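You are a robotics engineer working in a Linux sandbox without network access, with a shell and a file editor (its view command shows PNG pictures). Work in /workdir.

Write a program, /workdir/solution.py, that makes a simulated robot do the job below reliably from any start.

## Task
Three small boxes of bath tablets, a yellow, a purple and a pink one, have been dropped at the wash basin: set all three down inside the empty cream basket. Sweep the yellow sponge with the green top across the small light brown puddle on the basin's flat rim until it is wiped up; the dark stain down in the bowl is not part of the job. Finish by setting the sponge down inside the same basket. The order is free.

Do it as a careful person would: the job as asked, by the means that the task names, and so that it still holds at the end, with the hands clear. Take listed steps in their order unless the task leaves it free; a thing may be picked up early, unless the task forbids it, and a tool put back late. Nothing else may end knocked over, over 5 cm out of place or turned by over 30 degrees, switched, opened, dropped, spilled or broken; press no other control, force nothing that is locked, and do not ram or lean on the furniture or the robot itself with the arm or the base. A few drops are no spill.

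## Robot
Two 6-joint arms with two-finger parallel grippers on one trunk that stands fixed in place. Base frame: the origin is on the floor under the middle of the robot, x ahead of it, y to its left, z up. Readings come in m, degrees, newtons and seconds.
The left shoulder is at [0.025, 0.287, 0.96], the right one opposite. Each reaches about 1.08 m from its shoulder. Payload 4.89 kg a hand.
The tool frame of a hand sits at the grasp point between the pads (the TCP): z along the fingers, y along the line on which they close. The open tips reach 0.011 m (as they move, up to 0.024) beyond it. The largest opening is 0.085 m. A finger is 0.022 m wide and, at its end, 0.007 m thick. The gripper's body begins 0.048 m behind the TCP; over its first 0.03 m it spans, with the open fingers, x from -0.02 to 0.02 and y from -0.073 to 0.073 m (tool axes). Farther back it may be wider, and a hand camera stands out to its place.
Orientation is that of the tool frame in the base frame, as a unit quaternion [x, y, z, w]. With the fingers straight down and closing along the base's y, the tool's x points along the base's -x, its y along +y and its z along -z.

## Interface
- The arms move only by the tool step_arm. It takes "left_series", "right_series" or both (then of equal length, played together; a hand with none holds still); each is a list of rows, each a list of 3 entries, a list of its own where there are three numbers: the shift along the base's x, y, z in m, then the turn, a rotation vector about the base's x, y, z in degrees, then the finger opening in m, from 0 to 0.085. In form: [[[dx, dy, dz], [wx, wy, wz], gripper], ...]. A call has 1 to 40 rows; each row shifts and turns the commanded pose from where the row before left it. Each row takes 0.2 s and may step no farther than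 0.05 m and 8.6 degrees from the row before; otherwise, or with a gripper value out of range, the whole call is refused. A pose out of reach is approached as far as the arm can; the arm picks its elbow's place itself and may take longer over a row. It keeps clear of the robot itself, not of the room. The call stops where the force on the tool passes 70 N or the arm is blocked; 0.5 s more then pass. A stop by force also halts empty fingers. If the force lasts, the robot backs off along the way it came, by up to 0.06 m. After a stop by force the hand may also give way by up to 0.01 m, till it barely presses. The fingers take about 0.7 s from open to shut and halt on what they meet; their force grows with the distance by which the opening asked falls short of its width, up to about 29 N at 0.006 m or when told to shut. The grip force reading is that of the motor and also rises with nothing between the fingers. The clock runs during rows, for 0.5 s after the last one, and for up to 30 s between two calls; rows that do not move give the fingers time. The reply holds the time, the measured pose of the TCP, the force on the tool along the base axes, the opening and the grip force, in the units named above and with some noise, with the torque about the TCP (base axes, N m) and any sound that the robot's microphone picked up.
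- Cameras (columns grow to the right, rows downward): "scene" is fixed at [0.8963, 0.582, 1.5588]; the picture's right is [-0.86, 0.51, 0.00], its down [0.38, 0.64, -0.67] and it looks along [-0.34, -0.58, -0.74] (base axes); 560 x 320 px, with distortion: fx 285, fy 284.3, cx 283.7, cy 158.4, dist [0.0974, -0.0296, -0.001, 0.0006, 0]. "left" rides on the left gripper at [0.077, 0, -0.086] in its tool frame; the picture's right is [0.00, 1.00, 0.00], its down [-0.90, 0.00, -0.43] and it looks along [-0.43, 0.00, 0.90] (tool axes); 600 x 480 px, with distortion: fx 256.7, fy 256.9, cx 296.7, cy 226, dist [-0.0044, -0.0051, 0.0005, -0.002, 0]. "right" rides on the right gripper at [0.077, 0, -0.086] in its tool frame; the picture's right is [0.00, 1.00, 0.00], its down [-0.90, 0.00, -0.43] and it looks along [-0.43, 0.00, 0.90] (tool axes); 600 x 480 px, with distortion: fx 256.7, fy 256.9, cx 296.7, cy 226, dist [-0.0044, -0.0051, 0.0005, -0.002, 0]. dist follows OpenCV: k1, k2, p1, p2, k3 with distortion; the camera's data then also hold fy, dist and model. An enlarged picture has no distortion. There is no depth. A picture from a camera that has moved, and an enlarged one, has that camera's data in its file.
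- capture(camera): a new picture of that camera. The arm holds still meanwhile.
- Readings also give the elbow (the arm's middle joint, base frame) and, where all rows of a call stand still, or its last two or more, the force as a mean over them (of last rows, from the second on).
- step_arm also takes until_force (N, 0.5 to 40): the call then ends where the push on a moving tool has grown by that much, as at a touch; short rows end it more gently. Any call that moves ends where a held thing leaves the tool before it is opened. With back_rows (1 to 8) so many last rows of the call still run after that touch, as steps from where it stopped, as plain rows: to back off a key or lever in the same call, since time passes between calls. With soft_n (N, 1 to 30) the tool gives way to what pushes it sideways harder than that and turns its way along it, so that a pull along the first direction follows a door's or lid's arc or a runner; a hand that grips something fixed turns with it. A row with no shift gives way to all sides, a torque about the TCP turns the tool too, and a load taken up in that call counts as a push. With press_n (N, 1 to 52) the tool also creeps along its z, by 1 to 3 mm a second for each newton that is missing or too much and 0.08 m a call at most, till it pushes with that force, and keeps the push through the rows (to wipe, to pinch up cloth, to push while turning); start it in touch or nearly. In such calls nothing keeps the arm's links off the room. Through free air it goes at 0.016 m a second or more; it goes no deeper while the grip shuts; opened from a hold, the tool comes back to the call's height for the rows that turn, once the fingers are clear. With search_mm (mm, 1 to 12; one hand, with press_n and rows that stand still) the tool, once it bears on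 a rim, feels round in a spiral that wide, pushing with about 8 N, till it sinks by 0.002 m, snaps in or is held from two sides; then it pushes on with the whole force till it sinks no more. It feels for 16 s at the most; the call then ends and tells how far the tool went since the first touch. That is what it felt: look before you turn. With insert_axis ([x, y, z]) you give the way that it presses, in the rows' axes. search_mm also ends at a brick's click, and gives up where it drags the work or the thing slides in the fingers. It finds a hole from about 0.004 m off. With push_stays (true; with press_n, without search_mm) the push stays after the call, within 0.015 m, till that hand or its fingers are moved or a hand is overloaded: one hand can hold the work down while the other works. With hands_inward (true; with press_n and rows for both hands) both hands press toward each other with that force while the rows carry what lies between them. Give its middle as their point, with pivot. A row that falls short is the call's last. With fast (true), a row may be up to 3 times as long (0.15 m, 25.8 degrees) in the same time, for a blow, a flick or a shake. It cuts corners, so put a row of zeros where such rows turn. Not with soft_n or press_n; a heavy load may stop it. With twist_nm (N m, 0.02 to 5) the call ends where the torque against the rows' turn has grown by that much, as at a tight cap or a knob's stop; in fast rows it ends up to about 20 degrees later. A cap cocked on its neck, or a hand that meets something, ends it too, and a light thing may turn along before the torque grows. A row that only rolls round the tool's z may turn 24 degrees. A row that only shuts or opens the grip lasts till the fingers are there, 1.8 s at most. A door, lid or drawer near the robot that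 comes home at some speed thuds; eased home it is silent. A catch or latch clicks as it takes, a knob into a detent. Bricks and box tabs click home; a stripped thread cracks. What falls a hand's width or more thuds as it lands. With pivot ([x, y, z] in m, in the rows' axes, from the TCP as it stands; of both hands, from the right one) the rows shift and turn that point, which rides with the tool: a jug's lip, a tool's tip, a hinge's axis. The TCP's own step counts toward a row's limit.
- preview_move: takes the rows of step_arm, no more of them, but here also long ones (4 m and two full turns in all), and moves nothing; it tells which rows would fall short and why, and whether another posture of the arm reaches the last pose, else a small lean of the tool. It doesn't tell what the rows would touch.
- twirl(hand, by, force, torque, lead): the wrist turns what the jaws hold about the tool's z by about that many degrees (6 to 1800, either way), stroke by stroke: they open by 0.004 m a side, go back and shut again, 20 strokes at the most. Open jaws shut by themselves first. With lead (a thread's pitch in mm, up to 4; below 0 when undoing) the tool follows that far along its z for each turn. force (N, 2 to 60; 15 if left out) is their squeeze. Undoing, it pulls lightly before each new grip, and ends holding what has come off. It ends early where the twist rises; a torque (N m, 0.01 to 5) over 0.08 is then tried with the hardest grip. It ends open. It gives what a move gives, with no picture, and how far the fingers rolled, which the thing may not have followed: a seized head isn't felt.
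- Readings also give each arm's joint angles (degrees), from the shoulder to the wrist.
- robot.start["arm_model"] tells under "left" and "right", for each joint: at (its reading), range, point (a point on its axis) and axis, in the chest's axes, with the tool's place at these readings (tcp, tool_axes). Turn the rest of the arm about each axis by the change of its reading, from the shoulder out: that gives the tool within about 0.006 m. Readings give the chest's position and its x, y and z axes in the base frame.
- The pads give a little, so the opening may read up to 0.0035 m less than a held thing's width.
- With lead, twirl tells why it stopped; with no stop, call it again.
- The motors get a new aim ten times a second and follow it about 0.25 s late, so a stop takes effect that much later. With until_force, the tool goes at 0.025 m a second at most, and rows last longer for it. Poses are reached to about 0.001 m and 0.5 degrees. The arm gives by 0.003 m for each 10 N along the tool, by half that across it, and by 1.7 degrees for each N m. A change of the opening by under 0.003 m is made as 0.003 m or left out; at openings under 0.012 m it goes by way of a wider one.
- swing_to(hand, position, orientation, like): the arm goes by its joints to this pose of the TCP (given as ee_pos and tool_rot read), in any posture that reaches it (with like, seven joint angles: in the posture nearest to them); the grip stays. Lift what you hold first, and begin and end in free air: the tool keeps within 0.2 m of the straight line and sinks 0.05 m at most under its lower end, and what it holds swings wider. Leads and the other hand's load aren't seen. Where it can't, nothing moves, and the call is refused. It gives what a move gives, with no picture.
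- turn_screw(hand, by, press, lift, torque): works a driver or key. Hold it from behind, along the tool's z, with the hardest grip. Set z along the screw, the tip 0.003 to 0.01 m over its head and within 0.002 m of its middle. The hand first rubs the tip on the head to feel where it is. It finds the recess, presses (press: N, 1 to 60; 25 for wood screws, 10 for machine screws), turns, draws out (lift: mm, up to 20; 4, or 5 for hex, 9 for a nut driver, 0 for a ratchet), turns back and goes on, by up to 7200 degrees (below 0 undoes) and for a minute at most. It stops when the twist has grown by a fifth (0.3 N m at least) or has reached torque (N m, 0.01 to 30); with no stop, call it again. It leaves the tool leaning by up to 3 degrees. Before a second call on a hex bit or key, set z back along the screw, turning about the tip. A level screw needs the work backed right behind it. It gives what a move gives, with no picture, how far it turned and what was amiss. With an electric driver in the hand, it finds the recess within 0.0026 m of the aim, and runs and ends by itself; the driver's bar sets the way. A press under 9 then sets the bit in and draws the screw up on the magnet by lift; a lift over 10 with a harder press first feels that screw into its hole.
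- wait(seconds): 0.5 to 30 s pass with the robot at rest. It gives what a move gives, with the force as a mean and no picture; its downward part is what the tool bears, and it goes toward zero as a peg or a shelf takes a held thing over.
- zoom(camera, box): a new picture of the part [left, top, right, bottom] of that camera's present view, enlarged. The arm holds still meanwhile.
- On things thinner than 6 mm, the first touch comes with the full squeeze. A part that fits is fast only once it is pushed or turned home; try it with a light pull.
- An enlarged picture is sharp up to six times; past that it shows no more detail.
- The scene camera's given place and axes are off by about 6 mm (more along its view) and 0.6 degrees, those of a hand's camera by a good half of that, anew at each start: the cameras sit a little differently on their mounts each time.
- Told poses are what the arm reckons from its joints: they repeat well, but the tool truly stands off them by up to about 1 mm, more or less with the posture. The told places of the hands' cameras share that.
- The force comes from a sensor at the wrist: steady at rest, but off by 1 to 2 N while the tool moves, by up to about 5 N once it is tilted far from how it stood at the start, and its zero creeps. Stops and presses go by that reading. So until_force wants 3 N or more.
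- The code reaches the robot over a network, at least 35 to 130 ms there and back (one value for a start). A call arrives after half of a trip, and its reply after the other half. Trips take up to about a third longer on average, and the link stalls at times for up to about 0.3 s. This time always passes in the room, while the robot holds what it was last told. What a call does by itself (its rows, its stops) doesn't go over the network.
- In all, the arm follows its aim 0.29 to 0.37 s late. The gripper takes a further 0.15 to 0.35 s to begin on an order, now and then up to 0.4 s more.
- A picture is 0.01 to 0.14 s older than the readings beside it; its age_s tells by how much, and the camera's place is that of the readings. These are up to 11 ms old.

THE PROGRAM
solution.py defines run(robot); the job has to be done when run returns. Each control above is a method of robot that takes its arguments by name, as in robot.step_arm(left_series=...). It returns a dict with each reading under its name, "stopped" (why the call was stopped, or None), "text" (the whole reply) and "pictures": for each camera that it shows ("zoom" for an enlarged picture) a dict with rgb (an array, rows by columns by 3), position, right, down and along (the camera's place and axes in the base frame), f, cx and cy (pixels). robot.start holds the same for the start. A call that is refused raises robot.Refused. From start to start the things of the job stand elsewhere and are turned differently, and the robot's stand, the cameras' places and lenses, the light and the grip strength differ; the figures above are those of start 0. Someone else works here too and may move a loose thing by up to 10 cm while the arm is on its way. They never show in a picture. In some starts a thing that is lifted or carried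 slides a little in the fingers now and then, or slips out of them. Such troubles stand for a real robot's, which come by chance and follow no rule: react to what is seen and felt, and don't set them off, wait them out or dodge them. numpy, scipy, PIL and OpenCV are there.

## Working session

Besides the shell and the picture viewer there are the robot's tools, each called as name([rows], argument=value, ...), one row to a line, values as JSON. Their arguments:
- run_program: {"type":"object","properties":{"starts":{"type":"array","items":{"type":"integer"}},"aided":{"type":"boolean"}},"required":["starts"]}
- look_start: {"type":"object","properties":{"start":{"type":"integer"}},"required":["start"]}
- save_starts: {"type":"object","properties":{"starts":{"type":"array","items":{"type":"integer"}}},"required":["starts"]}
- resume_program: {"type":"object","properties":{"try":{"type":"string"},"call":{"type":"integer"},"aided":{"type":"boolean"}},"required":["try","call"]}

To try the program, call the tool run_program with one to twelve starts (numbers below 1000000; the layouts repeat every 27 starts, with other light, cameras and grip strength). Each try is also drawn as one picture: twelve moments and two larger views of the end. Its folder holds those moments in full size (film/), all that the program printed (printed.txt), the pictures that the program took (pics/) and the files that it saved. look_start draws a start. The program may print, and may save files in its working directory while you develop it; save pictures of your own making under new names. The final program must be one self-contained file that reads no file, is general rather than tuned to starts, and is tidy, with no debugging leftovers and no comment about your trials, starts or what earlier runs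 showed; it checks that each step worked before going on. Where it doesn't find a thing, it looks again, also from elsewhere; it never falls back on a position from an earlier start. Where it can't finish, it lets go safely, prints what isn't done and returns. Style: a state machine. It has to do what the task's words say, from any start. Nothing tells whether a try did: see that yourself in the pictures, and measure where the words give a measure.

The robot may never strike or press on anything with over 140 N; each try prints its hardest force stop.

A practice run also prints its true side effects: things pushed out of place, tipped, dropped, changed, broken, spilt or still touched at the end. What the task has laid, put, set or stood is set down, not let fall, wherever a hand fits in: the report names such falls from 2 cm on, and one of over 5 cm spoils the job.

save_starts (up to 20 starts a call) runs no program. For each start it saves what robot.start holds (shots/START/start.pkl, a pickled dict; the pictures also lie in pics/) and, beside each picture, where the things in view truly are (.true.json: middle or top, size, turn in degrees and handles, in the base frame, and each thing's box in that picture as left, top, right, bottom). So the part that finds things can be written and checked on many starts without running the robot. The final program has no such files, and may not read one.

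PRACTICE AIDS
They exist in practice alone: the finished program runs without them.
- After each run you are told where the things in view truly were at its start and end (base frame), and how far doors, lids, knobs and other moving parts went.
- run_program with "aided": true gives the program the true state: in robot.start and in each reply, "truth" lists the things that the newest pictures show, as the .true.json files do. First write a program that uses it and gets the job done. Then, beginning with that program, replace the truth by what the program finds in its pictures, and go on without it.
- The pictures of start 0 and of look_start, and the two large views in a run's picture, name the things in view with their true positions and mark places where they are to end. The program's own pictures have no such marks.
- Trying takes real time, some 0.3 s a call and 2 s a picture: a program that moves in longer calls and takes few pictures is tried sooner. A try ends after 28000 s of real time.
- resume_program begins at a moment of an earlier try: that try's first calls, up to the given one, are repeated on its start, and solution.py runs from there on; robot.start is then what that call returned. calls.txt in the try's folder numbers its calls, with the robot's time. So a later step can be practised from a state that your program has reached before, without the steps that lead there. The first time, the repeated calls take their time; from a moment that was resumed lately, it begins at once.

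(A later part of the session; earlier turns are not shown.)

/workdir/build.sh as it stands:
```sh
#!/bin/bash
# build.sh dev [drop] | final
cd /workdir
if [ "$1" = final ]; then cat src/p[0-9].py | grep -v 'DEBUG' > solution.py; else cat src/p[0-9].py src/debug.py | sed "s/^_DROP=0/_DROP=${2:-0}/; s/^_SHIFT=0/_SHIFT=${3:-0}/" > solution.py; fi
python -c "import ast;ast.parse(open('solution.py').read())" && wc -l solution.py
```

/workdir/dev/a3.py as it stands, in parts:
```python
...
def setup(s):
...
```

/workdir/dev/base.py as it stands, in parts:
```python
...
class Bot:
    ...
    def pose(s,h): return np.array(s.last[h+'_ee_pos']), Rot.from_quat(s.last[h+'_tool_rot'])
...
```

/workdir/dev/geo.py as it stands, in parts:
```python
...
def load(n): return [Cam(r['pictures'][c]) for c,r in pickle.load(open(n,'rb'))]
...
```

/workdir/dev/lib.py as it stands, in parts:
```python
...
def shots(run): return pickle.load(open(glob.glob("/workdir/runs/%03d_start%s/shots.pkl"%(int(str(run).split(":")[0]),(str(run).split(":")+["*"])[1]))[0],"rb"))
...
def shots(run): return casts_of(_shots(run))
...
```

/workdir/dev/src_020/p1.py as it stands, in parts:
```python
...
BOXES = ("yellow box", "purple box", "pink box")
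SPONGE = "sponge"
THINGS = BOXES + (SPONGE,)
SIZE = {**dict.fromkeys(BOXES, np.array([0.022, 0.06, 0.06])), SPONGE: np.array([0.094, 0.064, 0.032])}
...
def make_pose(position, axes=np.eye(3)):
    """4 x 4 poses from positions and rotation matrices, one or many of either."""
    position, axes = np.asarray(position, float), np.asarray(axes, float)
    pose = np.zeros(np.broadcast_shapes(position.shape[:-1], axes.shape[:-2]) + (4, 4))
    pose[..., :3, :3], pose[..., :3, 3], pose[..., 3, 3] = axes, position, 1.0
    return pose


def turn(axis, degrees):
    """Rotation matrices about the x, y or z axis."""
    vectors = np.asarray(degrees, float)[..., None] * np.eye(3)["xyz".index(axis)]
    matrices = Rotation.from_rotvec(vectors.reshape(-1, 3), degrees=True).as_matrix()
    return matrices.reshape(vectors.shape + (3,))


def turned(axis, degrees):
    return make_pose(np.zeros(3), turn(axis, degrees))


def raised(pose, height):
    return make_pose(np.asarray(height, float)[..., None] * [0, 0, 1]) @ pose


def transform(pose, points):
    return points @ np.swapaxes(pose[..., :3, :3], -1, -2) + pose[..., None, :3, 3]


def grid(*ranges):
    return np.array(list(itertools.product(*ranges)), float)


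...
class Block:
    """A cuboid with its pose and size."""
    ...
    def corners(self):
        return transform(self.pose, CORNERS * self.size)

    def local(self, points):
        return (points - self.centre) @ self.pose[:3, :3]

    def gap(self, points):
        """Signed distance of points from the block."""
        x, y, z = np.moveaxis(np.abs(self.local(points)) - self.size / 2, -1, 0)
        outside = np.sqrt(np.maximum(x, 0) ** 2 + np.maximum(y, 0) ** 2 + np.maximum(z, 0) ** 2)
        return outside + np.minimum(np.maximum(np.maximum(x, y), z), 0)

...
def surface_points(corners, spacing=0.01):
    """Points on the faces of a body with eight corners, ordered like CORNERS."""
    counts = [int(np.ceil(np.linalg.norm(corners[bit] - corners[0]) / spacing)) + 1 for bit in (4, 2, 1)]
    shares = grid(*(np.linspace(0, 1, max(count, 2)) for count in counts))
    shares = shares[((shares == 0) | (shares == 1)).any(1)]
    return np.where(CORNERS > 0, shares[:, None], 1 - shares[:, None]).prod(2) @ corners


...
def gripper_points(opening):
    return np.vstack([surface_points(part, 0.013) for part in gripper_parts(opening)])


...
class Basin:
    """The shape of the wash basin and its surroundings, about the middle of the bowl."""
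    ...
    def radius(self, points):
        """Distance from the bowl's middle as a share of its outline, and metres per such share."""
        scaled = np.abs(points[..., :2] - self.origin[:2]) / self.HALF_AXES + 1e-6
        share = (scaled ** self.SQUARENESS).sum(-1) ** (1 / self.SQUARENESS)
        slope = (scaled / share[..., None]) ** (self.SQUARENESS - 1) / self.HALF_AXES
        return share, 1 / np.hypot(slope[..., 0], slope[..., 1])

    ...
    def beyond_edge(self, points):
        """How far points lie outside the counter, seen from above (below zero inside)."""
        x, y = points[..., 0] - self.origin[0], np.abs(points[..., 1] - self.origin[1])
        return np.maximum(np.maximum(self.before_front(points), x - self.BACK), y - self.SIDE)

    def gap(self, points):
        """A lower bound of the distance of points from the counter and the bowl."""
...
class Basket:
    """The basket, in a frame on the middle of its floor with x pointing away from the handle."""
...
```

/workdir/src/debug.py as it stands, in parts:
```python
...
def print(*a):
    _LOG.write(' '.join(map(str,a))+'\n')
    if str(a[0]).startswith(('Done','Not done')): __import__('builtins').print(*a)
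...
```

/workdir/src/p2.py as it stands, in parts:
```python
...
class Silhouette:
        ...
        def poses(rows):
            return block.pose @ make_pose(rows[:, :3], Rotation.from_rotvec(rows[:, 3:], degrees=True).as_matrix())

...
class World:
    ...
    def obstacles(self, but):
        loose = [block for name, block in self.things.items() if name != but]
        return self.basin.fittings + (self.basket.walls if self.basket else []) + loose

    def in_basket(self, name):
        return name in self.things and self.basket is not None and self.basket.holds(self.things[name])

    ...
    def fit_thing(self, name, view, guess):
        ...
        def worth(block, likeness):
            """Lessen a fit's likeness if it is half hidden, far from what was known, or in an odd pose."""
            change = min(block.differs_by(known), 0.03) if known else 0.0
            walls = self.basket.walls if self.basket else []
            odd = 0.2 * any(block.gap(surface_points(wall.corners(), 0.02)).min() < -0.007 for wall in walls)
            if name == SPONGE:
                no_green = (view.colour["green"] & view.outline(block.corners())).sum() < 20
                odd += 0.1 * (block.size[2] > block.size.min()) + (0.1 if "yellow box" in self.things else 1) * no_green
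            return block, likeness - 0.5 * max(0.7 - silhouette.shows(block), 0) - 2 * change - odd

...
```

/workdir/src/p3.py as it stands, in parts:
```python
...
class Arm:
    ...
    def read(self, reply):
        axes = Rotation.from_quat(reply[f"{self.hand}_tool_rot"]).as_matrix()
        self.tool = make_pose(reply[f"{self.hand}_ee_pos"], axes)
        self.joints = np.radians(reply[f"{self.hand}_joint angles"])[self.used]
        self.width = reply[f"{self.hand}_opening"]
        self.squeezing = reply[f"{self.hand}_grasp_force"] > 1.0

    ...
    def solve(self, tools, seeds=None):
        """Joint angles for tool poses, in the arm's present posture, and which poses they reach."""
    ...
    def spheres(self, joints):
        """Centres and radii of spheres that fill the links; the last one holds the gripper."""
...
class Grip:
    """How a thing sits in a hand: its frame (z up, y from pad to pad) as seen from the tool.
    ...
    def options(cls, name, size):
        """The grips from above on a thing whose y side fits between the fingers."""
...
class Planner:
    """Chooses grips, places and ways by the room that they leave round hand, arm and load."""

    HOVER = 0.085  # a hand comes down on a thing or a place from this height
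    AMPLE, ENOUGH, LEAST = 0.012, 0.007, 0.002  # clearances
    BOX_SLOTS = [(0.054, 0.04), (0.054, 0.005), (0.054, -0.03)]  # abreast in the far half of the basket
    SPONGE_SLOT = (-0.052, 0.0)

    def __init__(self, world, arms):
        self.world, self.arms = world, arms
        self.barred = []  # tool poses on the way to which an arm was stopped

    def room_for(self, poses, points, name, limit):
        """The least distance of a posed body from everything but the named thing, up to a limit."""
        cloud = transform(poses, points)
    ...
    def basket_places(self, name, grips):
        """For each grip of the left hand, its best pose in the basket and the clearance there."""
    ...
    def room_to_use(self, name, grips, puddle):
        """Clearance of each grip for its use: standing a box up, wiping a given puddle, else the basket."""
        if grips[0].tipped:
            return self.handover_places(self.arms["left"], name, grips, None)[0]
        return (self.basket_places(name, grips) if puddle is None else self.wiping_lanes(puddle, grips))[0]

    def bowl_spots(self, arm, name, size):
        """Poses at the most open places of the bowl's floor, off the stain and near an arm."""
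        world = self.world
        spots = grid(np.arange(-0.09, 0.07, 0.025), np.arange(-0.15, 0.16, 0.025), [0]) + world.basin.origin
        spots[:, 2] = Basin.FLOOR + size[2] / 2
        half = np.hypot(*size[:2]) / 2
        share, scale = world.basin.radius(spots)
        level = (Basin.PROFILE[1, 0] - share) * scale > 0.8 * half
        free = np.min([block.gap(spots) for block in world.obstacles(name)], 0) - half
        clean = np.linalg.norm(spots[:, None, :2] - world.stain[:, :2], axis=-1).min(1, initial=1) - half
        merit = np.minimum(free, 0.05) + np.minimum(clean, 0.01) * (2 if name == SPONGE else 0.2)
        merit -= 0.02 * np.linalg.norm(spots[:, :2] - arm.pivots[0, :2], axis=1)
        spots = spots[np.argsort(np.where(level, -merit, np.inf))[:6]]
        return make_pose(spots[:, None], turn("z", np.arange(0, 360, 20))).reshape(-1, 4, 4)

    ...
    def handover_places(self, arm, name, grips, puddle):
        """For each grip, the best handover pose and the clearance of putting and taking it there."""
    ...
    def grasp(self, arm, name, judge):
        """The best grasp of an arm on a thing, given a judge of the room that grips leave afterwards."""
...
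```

```bash
cd /workdir && head -c 1800 dev/a3.py; echo; echo ------; head -c 2500 dev/a5.py
```

```text
exec(open('/workdir/dev/lib.py').read())
NAMES={'yellow box':'yuzu','purple box':'lavender','pink box':'blossom'}
class Fake:
    def __init__(s,st): s.start=st
def setup(s):
    st=start(s); T=truth(s); off=T['sponge']['centre'][1]+0.37
    w=World(Basin([0.775,-0.018+off])); w.basket=Basket(0.775,0.355+off,6)
    for n,k in NAMES.items():
        t=T[k+' bath tablet box']; w.things[n]=Block(make_pose(t['centre'],turn('z',t['yaw'])),t['size'])
    w.things[SPONGE]=Block(make_pose(T['sponge']['centre']),[0.064,0.094,0.032])
    w.stain=grid(np.arange(0.71,0.85,0.01),np.arange(-0.1,0.06,0.01)+off,[0.643])
    arms={h:Arm(Fake(st),h) for h in HANDS}
    for h,p in (('left',(-0.2,0.27,1.1)),('right',(-0.255,-0.242,1.08))):
        a=arms[h]; a.tool=make_pose(w.basin.origin+p,turn('y',180-15*(h=='right'))); a.joints=a.solve(a.tool[None])[0][0]
    return w,arms,Planner(w,arms),off
if __name__=='__main__':
  for s in map(int,sys.argv[1:]):
    w,arms,P,off=setup(s); L,R=arms['left'],arms['right']
    puddle=grid([0.615,0.69],np.array([-0.40,-0.32])+off,[0.79])
    if s==0:
        for lean in Grip.LEANS:
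            g=[x for x in Grip.options('pink box',SIZE['pink box']) if abs(x.lean-abs(lean))<.1][int(lean<0)]
            print(lean,[P.room_to_put(L,'x',[g],np.array([w.basket.pose@make_pose([u,v,.03],turn('z',y)) for y in (90,-90)]))[0]*1000 for u,v in P.BOX_SLOTS])
        gs=Grip.options(SPONGE,SIZE[SPONGE]); print('sponge basket',P.room_to_use(SPONGE,gs,None)*1000,'wipe',P.room_to_use(SPONGE,gs,puddle)*1000)
    line=f'{s}'
    for n in BOXES:
        t=time.time(); g=P.grasp(L,n,lambda gs:P.room_to_use(n,gs,None))
        line+=f' | {n[:4]} '+(f'L {g.room*1000:.0f} lean {g.grip.lean:.0f}' if g else 'none')+f' {time.time()-t:.1f}s'
        if not g or g.room<P.ENOUGH:
 
------
# a flat box in the basket: do the others still find places?
exec(open('/workdir/dev/a3.py').read().split("if __name__")[0])
rng=np.random.default_rng(int(sys.argv[1]))
for k in range(int(sys.argv[2])):
    s=int(rng.integers(27)); w,arms,P,off=setup(s); w.things={}
    size=SIZE['pink box'][::-1]
    while True:
        uv=rng.uniform(-1,1,2)*[0.06,0.03]+[0.05,0]
        b=Block(w.basket.pose@make_pose([*uv,0.011],turn('z',rng.uniform(0,90))),size)
        if w.basket.covers(b.corners()).all(): break
    w.things['pink box']=b; line=f'{s} flat at {uv} '
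    g=P.grasp(arms['left'],'pink box',lambda gs:P.room_to_use('pink box',gs,None)) or P.grasp(arms['left'],'pink box',lambda gs:P.handover_places(arms['left'],'pink box',gs,None)[0])
    line+='regrasp' if g else 'stuck  '
    for n in('yellow box','purple box',SPONGE):
        t=time.time(); gs=Grip.options(n,SIZE[n]); room,poses=P.basket_places(n,gs); i=np.argmax(room)
        if room[i]>P.LEAST:
            w.things[n]=Block(poses[i],SIZE[n]); line+=f' | {w.basket.inside.local(poses[i][:3,3])} r{room[i]*1000:.0f} l{gs[i].lean:.0f} {time.time()-t:.1f}s'
        else: line+=f' | {n} NONE {time.time()-t:.1f}s'
    print(line,flush=True)
```

```bash
cd /workdir && sed -n '/if not g or g.room<P.ENOUGH/,$p' dev/a3.py; export OMP_NUM_THREADS=1; (python dev/a3.py $(seq 1 13) > /tmp/a1 & python dev/a3.py $(seq 14 26) > /tmp/a2; wait); cat /tmp/a1 /tmp/a2 | sed 's/ [0-9.]*s//g' > /tmp/plan_before; grep -c . /tmp/plan_before
python - <<'E'
def sub(f,a,b,n=1):
    s=open(f).read(); assert s.count(a)==n,(f,a,s.count(a)); open(f,'w').write(s.replace(a,b))
sub('src/p3.py','''level = (Basin.PROFILE[1, 0] - share) * scale > 0.8 * half''','''level = (Basin.PROFILE[1, 0] - share) * scale > 0.043''')
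sub('src/p2.py','''(0.1 if "yellow box" in self.things else 1) * no_green''','''(0.1 if self.in_basket("yellow box") else 1) * no_green''')
E
(python dev/a3.py $(seq 1 13) > /tmp/a1 & python dev/a3.py $(seq 14 26) > /tmp/a2; wait); cat /tmp/a1 /tmp/a2 | sed 's/ [0-9.]*s//g' > /tmp/plan_after; diff /tmp/plan_before /tmp/plan_after | grep '^[<>]' | cut -c1-200 | head -30; echo; head -8 /tmp/plan_after
```

```text
        if not g or g.room<P.ENOUGH:
            t=time.time(); g=P.grasp(R,n,lambda gs:P.handover_places(R,n,gs,None)[0])
            line+=' R '+(f'{g.room*1000:.0f} w{g.grip.width} lean {g.grip.lean:.0f}' if g else 'none')+f' {time.time()-t:.1f}s'
        if g:
            if g.arm is L: w.things[n]=Block(P.basket_places(n,[g.grip])[1][0],g.grip.size); line+=str(w.basket.inside.local(w.things[n].centre)[:2])
            else: del w.things[n]
    t=time.time(); g=P.grasp(R,SPONGE,lambda gs:P.room_to_use(SPONGE,gs,puddle))
    line+=' | sp '+(f'{g.room*1000:.0f} lean {g.grip.lean:.0f}' if g else 'none')+f' {time.time()-t:.1f}s'
    if g: t=time.time(); r,p=P.handover_places(R,SPONGE,[g.grip],None); line+=f' {r*1000} {None if p[0] is None else p[0][:2,3]-[0,off]} {time.time()-t:.1f}s'
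    print(line,flush=True)
26

1 | yell none R 10 w0.06 lean 0 | purp L 6 lean 22 R 10 w0.06 lean 0 | pink L 6 lean 22 R 10 w0.06 lean 0 |p 11 lean 45 [9.788] [0.76  0.132]
2 | yell none R 10 w0.022 lean 0 | purp L 10 lean 30[0.054 0.037] | pink none R 11 w0.022 lean 16 |p 11 lean 45 [9.788] [0.76  0.132]
3 | yell L 6 lean 22 R 10 w0.022 lean 0 | purp L 10 lean 30[0.054 0.037] | pink none R 10 w0.022 lean 0 |p 11 lean 45 [9.788] [0.76  0.132]
4 | yell L 5 lean 22 R 10 w0.06 lean 0 | purp L 10 lean 30[0.054 0.037] | pink none R 11 w0.022 lean 0 |p 11 lean 45 [9.5] [0.76  0.132]
5 | yell L 7 lean 22 R 10 w0.022 lean 0 | purp L 7 lean 22 R 10 w0.022 lean 16 | pink L 10 lean 30[0.054 0.037] |p 11 lean 45 [9.5] [0.76  0.132]
6 | yell none R 10 w0.022 lean 0 | purp L 10 lean 30[0.054 0.037] | pink none R 10 w0.06 lean 0 |p 11 lean 45 [9.788] [0.76  0.132]
7 | yell L 10 lean 30[0.054 0.037] | purp L 10 lean 16[0.054 0.002] | pink none R 10 w0.06 lean 16 |p 11 lean 45 [9.178] [0.76  0.132]
8 | yell L 10 lean 30[0.054 0.037] | purp L 11 lean 16[0.054 0.002] | pink L 10 lean 16[ 0.054 -0.033] |p 11 lean 45 [8.] [0.76  0.132]
```

```bash
cd /workdir && cat > dev/a6.py <<'E'
# feasibility after a thing has been moved by up to 10 cm
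exec(open('/workdir/dev/a3.py').read().split("if __name__")[0])
kind=sys.argv[1]; rng=np.random.default_rng(int(sys.argv[2])); res=[]
def step():
    a=rng.uniform(0,2*np.pi); return rng.uniform(0.02,0.1)*np.array([np.cos(a),np.sin(a),0])
def best(P,arms,n,puddle):
    a=arms['left' if puddle is None else 'right']
    g=P.grasp(a,n,lambda gs:P.room_to_use(n,gs,puddle))
    if g and g.room>=P.ENOUGH: return g,'direct'
    o=[x for x in (P.grasp(b,n,lambda gs:P.handover_places(b,n,gs,puddle)[0]) for b in arms.values()) if x]
    o=max(o,key=lambda x:x.room,default=None)
    return (o,'hand') if o and (not g or o.room>g.room+0.003) else (g,'direct')
for k in range(int(sys.argv[3])):
    s=int(rng.integers(27)); w,arms,P,off=setup(s); puddle=grid([0.615,0.69],np.array([-0.40,-0.32])+off,[0.79])
    if kind=='basket':
        while True:
            d=step(); B=Basket(*(w.basket.place+d+[0,0,rng.uniform(-15,15)])); c=B.inside.corners()
            if w.basin.beyond_edge(B.pose[:3,3])<-0.05 and w.basin.radius(B.pose[:3,3])[0]>1.12 and min(f.gap(surface_points(c)).min() for f in w.basin.fittings)>0.005: break
        w.basket=B; w.things={}; line=f'{s} d {d[:2]} yaw {B.place[2]:.0f}'; ok=True
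        for n in THINGS:
            gs=Grip.options(n,SIZE[n]); room,poses=P.basket_places(n,gs); i=np.argmax(room); line+=f' | r{room[i]*1000:.0f} l{gs[i].lean:.0f}'
            if room[i]>P.LEAST: w.things[n]=Block(poses[i],SIZE[n])
            else: ok=False
    else:
        n=SPONGE if kind=='sponge' else BOXES[rng.integers(3)]; b=w.things[n]
        while True:
            d=step(); c=Block(make_pose(d)@b.pose@turned('z',rng.uniform(-30,30)),b.size); pts=surface_points(c.corners())
            flat=w.basin.radius(c.centre)[0]>1.1 and w.basin.beyond_edge(c.centre)<-0.025 if n==SPONGE else w.basin.radius(pts)[0].max()<0.7
            if flat and min(o.gap(pts).min() for o in w.obstacles(n))>0.003: break
        w.things[n]=c
        if n==SPONGE: w.things={n:c}
        g,how=best(P,arms,n,puddle if n==SPONGE else None); ok=g is not None
        if not ok and n!=SPONGE:
            for m in set(BOXES)-{n}:
                if best(P,arms,m,None)[0]: del w.things[m]
            g,how=best(P,arms,n,None); ok=g is not None; how+=' later'
        line=f'{s} {n} at {(c.centre-[0,off,0])[:2]} yaw {np.degrees(np.arctan2(c.pose[1,0],c.pose[0,0])):.0f} '+(f'{how} {g.arm.hand} r{g.room*1000:.0f}' if g else '')
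    res.append(ok)
    if not ok: print('FAIL',line,flush=True)
print(kind,sum(res),'of',len(res))
E
export OMP_NUM_THREADS=1; (timeout 550 python dev/a6.py sponge 1 50 > /tmp/a1 & (timeout 250 python dev/a6.py basket 1 40; timeout 300 python dev/a6.py box 1 50) > /tmp/a2; wait); cat /tmp/a1 /tmp/a2 | cut -c1-150 | head -60
```

```text
FAIL 26 sponge at [ 0.766 -0.352] yaw -20 
FAIL 7 sponge at [ 0.782 -0.352] yaw -5 
FAIL 12 sponge at [ 0.772 -0.36 ] yaw -17 
FAIL 24 sponge at [ 0.774 -0.359] yaw -14 
FAIL 13 sponge at [ 0.791 -0.339] yaw -22 
FAIL 7 sponge at [ 0.792 -0.344] yaw -10 
FAIL 7 sponge at [ 0.773 -0.358] yaw -25 
sponge 43 of 50
FAIL 20 d [-0.018  0.053] yaw -5 | r10 l30 | r8 l22 | r7 l22 | r-8 l38
FAIL 10 d [-0.006  0.032] yaw 20 | r10 l30 | r9 l16 | r7 l16 | r-8 l45
FAIL 11 d [0.052 0.046] yaw 14 | r6 l16 | r5 l30 | r4 l16 | r-8 l22
FAIL 23 d [0.073 0.011] yaw 19 | r7 l0 | r7 l16 | r5 l16 | r-3 l38
FAIL 22 d [-0.032  0.032] yaw 12 | r10 l30 | r8 l22 | r7 l16 | r-6 l16
FAIL 20 d [-0.035  0.053] yaw -3 | r10 l38 | r8 l22 | r7 l22 | r-8 l38
FAIL 10 d [0.036 0.018] yaw 14 | r6 l16 | r7 l16 | r12 l22 | r-7 l16
FAIL 22 d [-0.01   0.044] yaw 0 | r10 l30 | r8 l22 | r7 l16 | r-8 l45
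FAIL 20 d [-0.036  0.025] yaw 16 | r10 l30 | r8 l22 | r7 l16 | r-6 l16
FAIL 18 d [-0.045  0.055] yaw 2 | r10 l38 | r7 l30 | r7 l22 | r-8 l38
FAIL 25 d [-0.044  0.041] yaw -8 | r10 l30 | r8 l22 | r7 l22 | r-8 l38
FAIL 5 d [-0.034  0.013] yaw 18 | r10 l30 | r9 l16 | r7 l16 | r-6 l16
FAIL 13 d [0.044 0.005] yaw 21 | r7 l16 | r5 l16 | r5 l16 | r-0 l16
FAIL 3 d [-0.063  0.054] yaw 9 | r10 l38 | r7 l30 | r7 l22 | r-6 l22
FAIL 15 d [0.034 0.007] yaw 11 | r8 l16 | r6 l16 | r12 l16 | r-7 l16
FAIL 12 d [0.023 0.059] yaw 5 | r10 l30 | r9 l16 | r7 l22 | r-8 l38
FAIL 4 d [0.057 0.038] yaw -1 | r9 l45 | r9 l30 | r5 l16 | r-8 l22
basket 23 of 40
box 50 of 50
```

```bash
cd /workdir && python - <<'E'
import glob,pickle,numpy as np,re
n=0
for d in sorted(glob.glob('/workdir/runs/0*/shots.pkl')):
    if '/023_' in d: continue
    try: S=pickle.load(open(d,'rb'))
    except Exception as e: continue
    if not S or 'things' not in S[0]: continue
    n+=1; first={}; taken=set(); out=[]
    for i,s in enumerate(S):
        if s.get('grip') is not None: taken.add(s['name'])
        for k,v in (s['things'] or {}).items():
            if k in taken: continue
            c=v[0][:3,3]; first.setdefault(k,c)
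            if np.linalg.norm(c-first[k])>0.018: out.append((i,s['state'],k,first[k].round(3),c.round(3))); first[k]=c
        if s['basket'] is not None:
            b=np.array(s['basket'][:2]); first.setdefault('b',b)
            if np.linalg.norm(b-first['b'])>0.015: out.append((i,'basket',first['b'].round(3),b.round(3))); first['b']=b
    if out: print(d.split('/')[-2],out[:2])
print(n,'tries')
E
grep -h "!! moved" runs/0{0,1}*/log.txt 2>/dev/null | awk '{print $3,$4}' | sort | uniq -c | sort -rn | head
```

```text
010_start0 [(45, 'APPROACH', 'purple box', array([ 0.743, -0.015,  0.673]), array([0.731, 0.001, 0.673])), (46, 'GRASP', 'purple box', array([0.731, 0.001, 0.673]), array([ 0.738, -0.023,  0.673]))]
012_start4 [(33, 'APPROACH', 'pink box', array([ 0.797, -0.243,  0.673]), array([ 0.786, -0.247,  0.648])), (38, 'RECOVER', 'pink box', array([ 0.786, -0.247,  0.648]), array([ 0.795, -0.247,  0.673]))]
012_start6 [(27, 'CARRY', 'pink box', array([ 0.776, -0.175,  0.673]), array([0.844, 0.305, 0.823])), (31, 'APPROACH', 'pink box', array([0.844, 0.305, 0.823]), array([ 0.776, -0.175,  0.673]))]
012_start9 [(10, 'GRASP', 'pink box', array([ 0.789, -0.173,  0.673]), array([ 0.801, -0.157,  0.654])), (14, 'RECOVER', 'pink box', array([ 0.801, -0.157,  0.654]), array([ 0.787, -0.172,  0.673]))]
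016_start6 [(8, 'APPROACH', 'pink box', array([ 0.776, -0.175,  0.673]), array([ 0.789, -0.164,  0.654])), (9, 'APPROACH', 'pink box', array([ 0.789, -0.164,  0.654]), array([ 0.776, -0.175,  0.673]))]
016_start9 [(3, 'APPROACH', 'pink box', array([ 0.788, -0.172,  0.673]), array([ 0.799, -0.157,  0.654])), (7, 'APPROACH', 'pink box', array([ 0.799, -0.157,  0.654]), array([ 0.788, -0.174,  0.673]))]
017_start120 [(8, 'GRASP', 'purple box', array([ 0.656, -0.07 ,  0.664]), array([ 0.673, -0.072,  0.673])), (23, 'APPROACH', 'sponge', array([ 0.738, -0.393,  0.806]), array([ 0.752, -0.421,  0.806]))]
017_start121 [(27, 'APPROACH', 'sponge', array([ 0.762, -0.355,  0.806]), array([ 0.752, -0.373,  0.806]))]
018_start126 [(37, 'APPROACH', 'sponge', array([ 0.716, -0.438,  0.795]), array([ 0.75 , -0.469,  0.806]))]
018_start129 [(19, 'basket', array([0.775, 0.307]), array([0.773, 0.323]))]
47 tries
     64 toothbrush [0.911,
     64 toothbrush [0.851,
     47 toothbrush [0.913,
     13 skin milk
      6 toothbrush [0.942,
      3 yuzu bath
      1 sponge [0.709,
      1 soap basket_top
      1 soap basket
```

```bash
cd /workdir && grep "!! moved" runs/0{0,1}*/log.txt 2>/dev/null | grep -v toothbrush | cut -c1-170 | awk -F: '{c[$1]++; if(c[$1]<=2) print}' | head -20; grep -B12 -A3 "moved soap basket_top" runs/018_start129/log.txt | cut -c1-170
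```

```text
runs/016_start105/log.txt:   !! moved sponge [0.709, -0.427, 0.901] [0.782, -0.125, 0.659] 177.0
runs/018_start124/log.txt:   !! moved skin milk bottle [1.054, 0.287, 1.188] [1.109, 0.287, 1.188] -93.0 -89.0
runs/018_start124/log.txt:   !! moved skin milk bottle [1.109, 0.287, 1.188] [1.054, 0.287, 1.188] -89.0 -93.0
runs/018_start129/log.txt:   !! moved soap basket_top [0.775, 0.305, 0.793] [0.773, 0.321, 0.793] -78.0
runs/018_start129/log.txt:   !! moved soap basket [0.771, 0.305, 0.833] [0.769, 0.321, 0.833] -84.0 -78.0
[39s cpu 7] RECOVER yellow box 
[42s cpu 7] CHOOSE yellow box 
[42s cpu 8] PLAN purple box 
[42s cpu 8] APPROACH purple box left room 7 lean 22 w 0.06 tipped 0 camup False
   #7 thing purple box 0.98 [ 0.689 -0.097  0.673] thin-elev 0 err [0 1 0] true tilt 0 dyaw -1
[56s cpu 9] GRASP purple box 
   #8 thing purple box 0.97 [ 0.69  -0.097  0.673] thin-elev 0 err [1 1 0] true tilt 0 dyaw -1
   #9 held purple box 0.96 [ 0.689 -0.098  0.758] thin-elev 0 err [0 0 2] g 5.4 w 0.0557 adj [-1.  0. -1.] 0
[65s cpu 9] CARRY purple box 
   !! TEST DROP purple box [0.8275, 0.3469, 0.9606]
carry, purple box: the left arm was stopped: test drop
[88s cpu 10] RECOVER purple box 
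   !! moved soap basket_top [0.775, 0.305, 0.793] [0.773, 0.321, 0.793] -78.0
   !! moved soap basket [0.771, 0.305, 0.833] [0.769, 0.321, 0.833] -84.0 -78.0
   #10 held purple box 0.55 [0.843 0.33  0.855] thin-elev 47 err [-13 -26  50] g 0.1 w 0.0541 adj [ 51. -13.  70.] 47
recover, purple box: it is not in the hand
```

```bash
cd /workdir && cat > /tmp/t.py <<'E'
exec(open('/workdir/dev/a3.py').read().split("if __name__")[0])
for s,d,yaw in ((22,(-0.01,0.044),0),(15,(0.034,0.007),11),(5,(-0.034,0.013),18),(12,(0.023,0.059),5),(0,(0,0),6)):
    w,arms,P,off=setup(s); w.basket=Basket(0.775+d[0],0.355+off+d[1],yaw); w.things={}; L=arms['left']
    for n in BOXES:
        gs=Grip.options(n,SIZE[n]); room,poses=P.basket_places(n,gs); i=np.argmax(room); w.things[n]=Block(poses[i],SIZE[n])
    print(s,d,yaw,[w.basket.inside.local(b.centre)[:2] for b in w.things.values()])
    gs=Grip.options(SPONGE,SIZE[SPONGE])
    for y in (90,-90):
        pose=w.basket.pose@make_pose([-0.052,0,0.016],turn('z',y)); line=''
        for g,lean in zip(gs,Grip.LEANS):
            if abs(lean) not in(0,16,30,45): continue
            worst=(9,'')
            for h in (0,0.025,0.055,0.085):
                t=raised(pose@g.tool_in_thing,h); j,ok=L.solve(t[None])
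                if not ok[0]: worst=(-1,'reach'); break
                c,r=L.spheres(j); pts=transform(t,gripper_points(g.loose)); obs=w.obstacles(SPONGE)
                for k,o in enumerate(obs):
                    gl=o.gap(c[0,:-1])-r[:-1]-0.004; worst=min(worst,(gl.min(),f'link{gl.argmin()}-o{k}'),(o.gap(pts).min(),f'hand-o{k}'))
            line+=f' | {lean}: {worst[0]*1000:.0f} {worst[1]}'
        print('  ',y,line)
E
python /tmp/t.py
```

```text
22 (-0.01, 0.044) 0 [array([0.054, 0.005]), array([ 0.054, -0.03 ]), array([-0.03 , -0.037])]
   90  | 0: -58 link19-o13 | 16: -60 link19-o13 | -16: -11 link19-o13 | 30: -73 link19-o13 | -30: -8 hand-o22 | 45: -96 link19-o13 | -45: -10 hand-o22
   -90  | 0: -58 link19-o13 | 16: -11 link19-o13 | -16: -60 link19-o13 | 30: -8 hand-o22 | -30: -73 link19-o13 | 45: -10 hand-o22 | -45: -96 link19-o13
15 (0.034, 0.007) 11 [array([0.04 , 0.008]), array([ 0.04 , -0.023]), array([-0.05 , -0.015])]
   90  | 0: -46 link19-o13 | 16: -72 link20-o13 | -16: -1 hand-o21 | 30: -96 link20-o13 | -30: -4 hand-o21 | 45: -133 link19-o13 | -45: -6 hand-o21
   -90  | 0: -46 link19-o13 | 16: -1 hand-o21 | -16: -72 link20-o13 | 30: -4 hand-o21 | -30: -96 link20-o13 | 45: -6 hand-o21 | -45: -133 link19-o13
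5 (-0.034, 0.013) 18 [array([0.054, 0.005]), array([ 0.054, -0.03 ]), array([-0.03, -0.03])]
   90  | 0: -46 link19-o13 | 16: -75 link19-o13 | -16: -4 hand-o22 | 30: -95 link20-o13 | -30: -10 hand-o22 | 45: -85 link22-o13 | -45: -10 hand-o22
   -90  | 0: -46 link19-o13 | 16: -2 hand-o22 | -16: -75 link19-o13 | 30: -8 hand-o22 | -30: -95 link20-o13 | 45: -10 hand-o22 | -45: -85 link22-o13
12 (0.023, 0.059) 5 [array([0.049, 0.005]), array([ 0.049, -0.03 ]), array([-0.04 , -0.023])]
   90  | 0: -58 link19-o13 | 16: -64 link21-o13 | -16: -28 link19-o13 | 30: -81 link22-o13 | -30: -6 hand-o22 | 45: -108 link23-o13 | -45: -6 hand-o22
   -90  | 0: -58 link19-o13 | 16: -28 link19-o13 | -16: -64 link21-o13 | 30: -6 hand-o22 | -30: -81 link22-o13 | 45: -6 hand-o22 | -45: -108 link23-o13
0 (0, 0) 6 [array([0.054, 0.037]), array([0.054, 0.002]), array([ 0.054, -0.033])]
   90  | 0: -28 link19-o13 | 16: -65 link19-o13 | -16: 8 hand-o22 | 30: -82 link19-o13 | -30: 7 hand-o22 | 45: -110 link19-o13 | -45: 0 hand-o18
   -90  | 0: -28 link19-o13 | 16: 8 hand-o22 | -16: -65 link19-o13 | 30: 7 hand-o22 | -30: -82 link19-o13 | 45: 0 hand-o18 | -45: -110 link19-o13
```

```bash
cd /workdir && python - <<'E'
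def sub(f,a,b,n=1):
    s=open(f).read(); assert s.count(a)==n,(f,a,s.count(a)); open(f,'w').write(s.replace(a,b))
sub('src/p3.py','''    BOX_SLOTS = [(0.054, 0.04), (0.054, 0.005), (0.054, -0.03)]  # abreast in the far half of the basket
''','''    BOX_SLOTS = [(0.054, v) for v in (0.04, 0.028, 0.018, 0.005, -0.008, -0.03, -0.037)]  # abreast in the far half
''')
E
export OMP_NUM_THREADS=1; (timeout 500 python dev/a6.py basket 1 40 > /tmp/a1 & python dev/a3.py $(seq 1 26) > /tmp/a2; wait); cut -c1-150 /tmp/a1; sed 's/ [0-9.]*s//g' /tmp/a2 | diff /tmp/plan_after - | grep '^[<>]' | cut -c1-170 | head
```

```text
FAIL 20 d [-0.018  0.053] yaw -5 | r10 l38 | r10 l22 | r7 l22 | r-8 l38
FAIL 11 d [0.052 0.046] yaw 14 | r6 l16 | r5 l30 | r4 l16 | r-8 l22
FAIL 23 d [0.073 0.011] yaw 19 | r7 l0 | r7 l16 | r5 l16 | r-3 l38
FAIL 20 d [-0.035  0.053] yaw -3 | r10 l38 | r10 l22 | r7 l22 | r-8 l38
FAIL 10 d [0.036 0.018] yaw 14 | r6 l16 | r7 l16 | r12 l22 | r-7 l16
FAIL 18 d [-0.045  0.055] yaw 2 | r10 l38 | r7 l30 | r7 l22 | r-8 l38
FAIL 13 d [0.044 0.005] yaw 21 | r7 l16 | r5 l16 | r5 l16 | r-0 l16
FAIL 3 d [-0.063  0.054] yaw 9 | r10 l38 | r7 l30 | r7 l22 | r-6 l22
FAIL 15 d [0.034 0.007] yaw 11 | r8 l16 | r6 l16 | r12 l16 | r-7 l16
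FAIL 12 d [0.023 0.059] yaw 5 | r10 l38 | r9 l16 | r7 l22 | r-8 l38
FAIL 4 d [0.057 0.038] yaw -1 | r9 l45 | r9 l30 | r5 l16 | r-8 l22
basket 29 of 40
```

```bash
cd /workdir && ./build.sh final && cp solution.py dev/final_v2.py && rm -rf dev/src_024 && cp -r src dev/src_024 && awk 'length>120{print FILENAME": "FNR}' solution.py; grep -n -i "debug\|open(\|pickle\|truth\|trial\|todo:" solution.py; python -m pyflakes solution.py 2>&1 | head; diff dev/final_v1.py solution.py | grep '^[<>]' | cut -c1-130
```

```text
1487 solution.py
solution.py: 572
solution.py: 633
459:        trials = a + 0.5 * random.random((count, 1)) * (b - c) + scale * random.normal(size=a.shape) * spread
460:        rows, values = np.vstack([rows, trials]), np.concatenate([values, score(trials)])
1298:        if not todo:
python3.13: No module named pyflakes
< def blobs(mask, least):
<     """Pixel lists of the mask's patches, the largest first."""
<     mask = cv2.morphologyEx(mask.astype(np.uint8), cv2.MORPH_OPEN, np.ones((3, 3), np.uint8))
<     _, labels, stats, _ = cv2.connectedComponentsWithStats(mask)
<     areas = stats[1:, cv2.CC_STAT_AREA]
<     return [np.argwhere(labels == i + 1)[:, ::-1] for i in np.argsort(-areas)[:6] if areas[i] >= least]
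< 
< 
<         self.hidden, self.pads = np.zeros((2,) + self.rgb.shape[:2], bool)
>         self.hidden, self.pads, self.glare = np.zeros((3,) + self.rgb.shape[:2], bool)
<         # A pale or dim shade may be the thing itself or its mirror image in the glaze.
<         self.tinge = {"yellow box": tone(46, 64, 0.25, 0.15), "purple box": tone(235, 300, 0.09, 0.15),
<                       "pink box": tone(312, 368, 0.11, 0.25), SPONGE: tone(44, 170, 0.4, 0.05), "cream": light > 1.5}
>         self.glare = self.rgb.max(2) > 243
>         # A near shade may be the thing, tinted by what it mirrors, or its own mirror image in the glaze.
>         self.tinge = {"yellow box": tone(46, 64, 0.25, 0.15) | tone(25, 70, 0.35, 0.4),
>                       "purple box": tone(235, 300, 0.09, 0.15) | tone(235, 320, 0.15, 0.4),
>                       "pink box": tone(312, 368, 0.11, 0.25) | tone(295, 380, 0.25, 0.55),
>                       SPONGE: tone(44, 170, 0.4, 0.05), "cream": light > 1.5}
>     def blobs(self, mask, least):
>         """Pixel lists of the mask's patches, the largest first."""
>         mask = cv2.morphologyEx(mask.astype(np.uint8), cv2.MORPH_OPEN, np.ones((3, 3), np.uint8))
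>         _, labels, stats, _ = cv2.connectedComponentsWithStats(mask)
>         areas = stats[1:, cv2.CC_STAT_AREA]
>         return [np.argwhere(labels == i + 1)[:, ::-1] for i in np.argsort(-areas)[:6] if areas[i] >= least]
> 
<         samples = a + 0.5 * random.random((count, 1)) * (b - c) + scale * random.normal(size=a.shape) * spread
<         rows, values = np.vstack([rows, samples]), np.concatenate([values, score(samples)])
>         trials = a + 0.5 * random.random((count, 1)) * (b - c) + scale * random.normal(size=a.shape) * spread
>         rows, values = np.vstack([rows, trials]), np.concatenate([values, score(trials)])
<         """A thing's colour round a place; what might hide it or mirror in it counts neither way."""
<         patch, unknown = view.colour[name] & ~self.others_yellow(name, view), view.hidden | view.tinge[name]
>         """A thing's colour round a place; what might hide it, mirror it or outshine it counts neither way."""
>         patch = view.colour[name] & ~self.others_yellow(name, view)
>         unknown = view.hidden | view.tinge[name] | view.glare
<         for pixels in blobs(patch, 25):  # labels and print lie within the patch's hull
>         for pixels in view.blobs(patch, 25):  # labels and print lie within the patch's hull
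<         for pixels in blobs(view.colour[name] & ~self.others_yellow(name, view), 25):
>         for pixels in view.blobs(view.colour[name] & ~self.others_yellow(name, view), 25):
<                 odd += 0.1 * (block.size[2] > block.size.min()) + (0.1 if "yellow box" in self.things else 1) * no_green
>                 odd += 0.1 * (block.size[2] > block.size.min()) + (0.1 if self.in_basket("yellow box") else 1) * no_green
<             fits.append((known, silhouette.likeness(known.corners()[None])[0]))
>             leaning = np.abs(known.pose[2, :3]).max() < 0.97
>             fits.append((known, silhouette.likeness(known.corners()[None])[0] - 0.06 * leaning))
<             walls, rod = cream.likeness(transform(poses, body)), brown.likeness(transform(poses, handle))
<             return (1 - weight) * walls + weight * rod
>             return (1 - weight) * cream.likeness(transform(poses, body)) + weight * brown.likeness(transform(poses, handle))
<         for pixels in blobs(view.colour["handle"], 60):
>         for pixels in view.blobs(view.colour["handle"], 60):
<         patches = blobs(wet & seen, 10)
>         patches = view.blobs(wet & seen, 10)
<     BOX_SLOTS = [(0.054, 0.04), (0.054, 0.005), (0.054, -0.03)]  # abreast in the far half of the basket
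>     BOX_SLOTS = [(0.054, v) for v in (0.04, 0.028, 0.018, 0.005, -0.008, -0.03, -0.037)]  # abreast in the far half
<         level = (Basin.PROFILE[1, 0] - share) * scale > 0.8 * half
>         level = (Basin.PROFILE[1, 0] - share) * scale > 0.043
>         if self.world.things[self.name].differs_by(planned) > 0.012 and self.looks < 4:
>             arm.rise(Planner.HOVER)
>             return State.PLAN
<             if sole > self.target[2, 3] - self.grip.size[2] / 2 + 0.01:
>             doubt = min(0.012 + 0.004 * self.troubles[self.name], 0.028)  # touch outweighs sight if it repeats
>             if sole > self.target[2, 3] - self.grip.size[2] / 2 + doubt:
```

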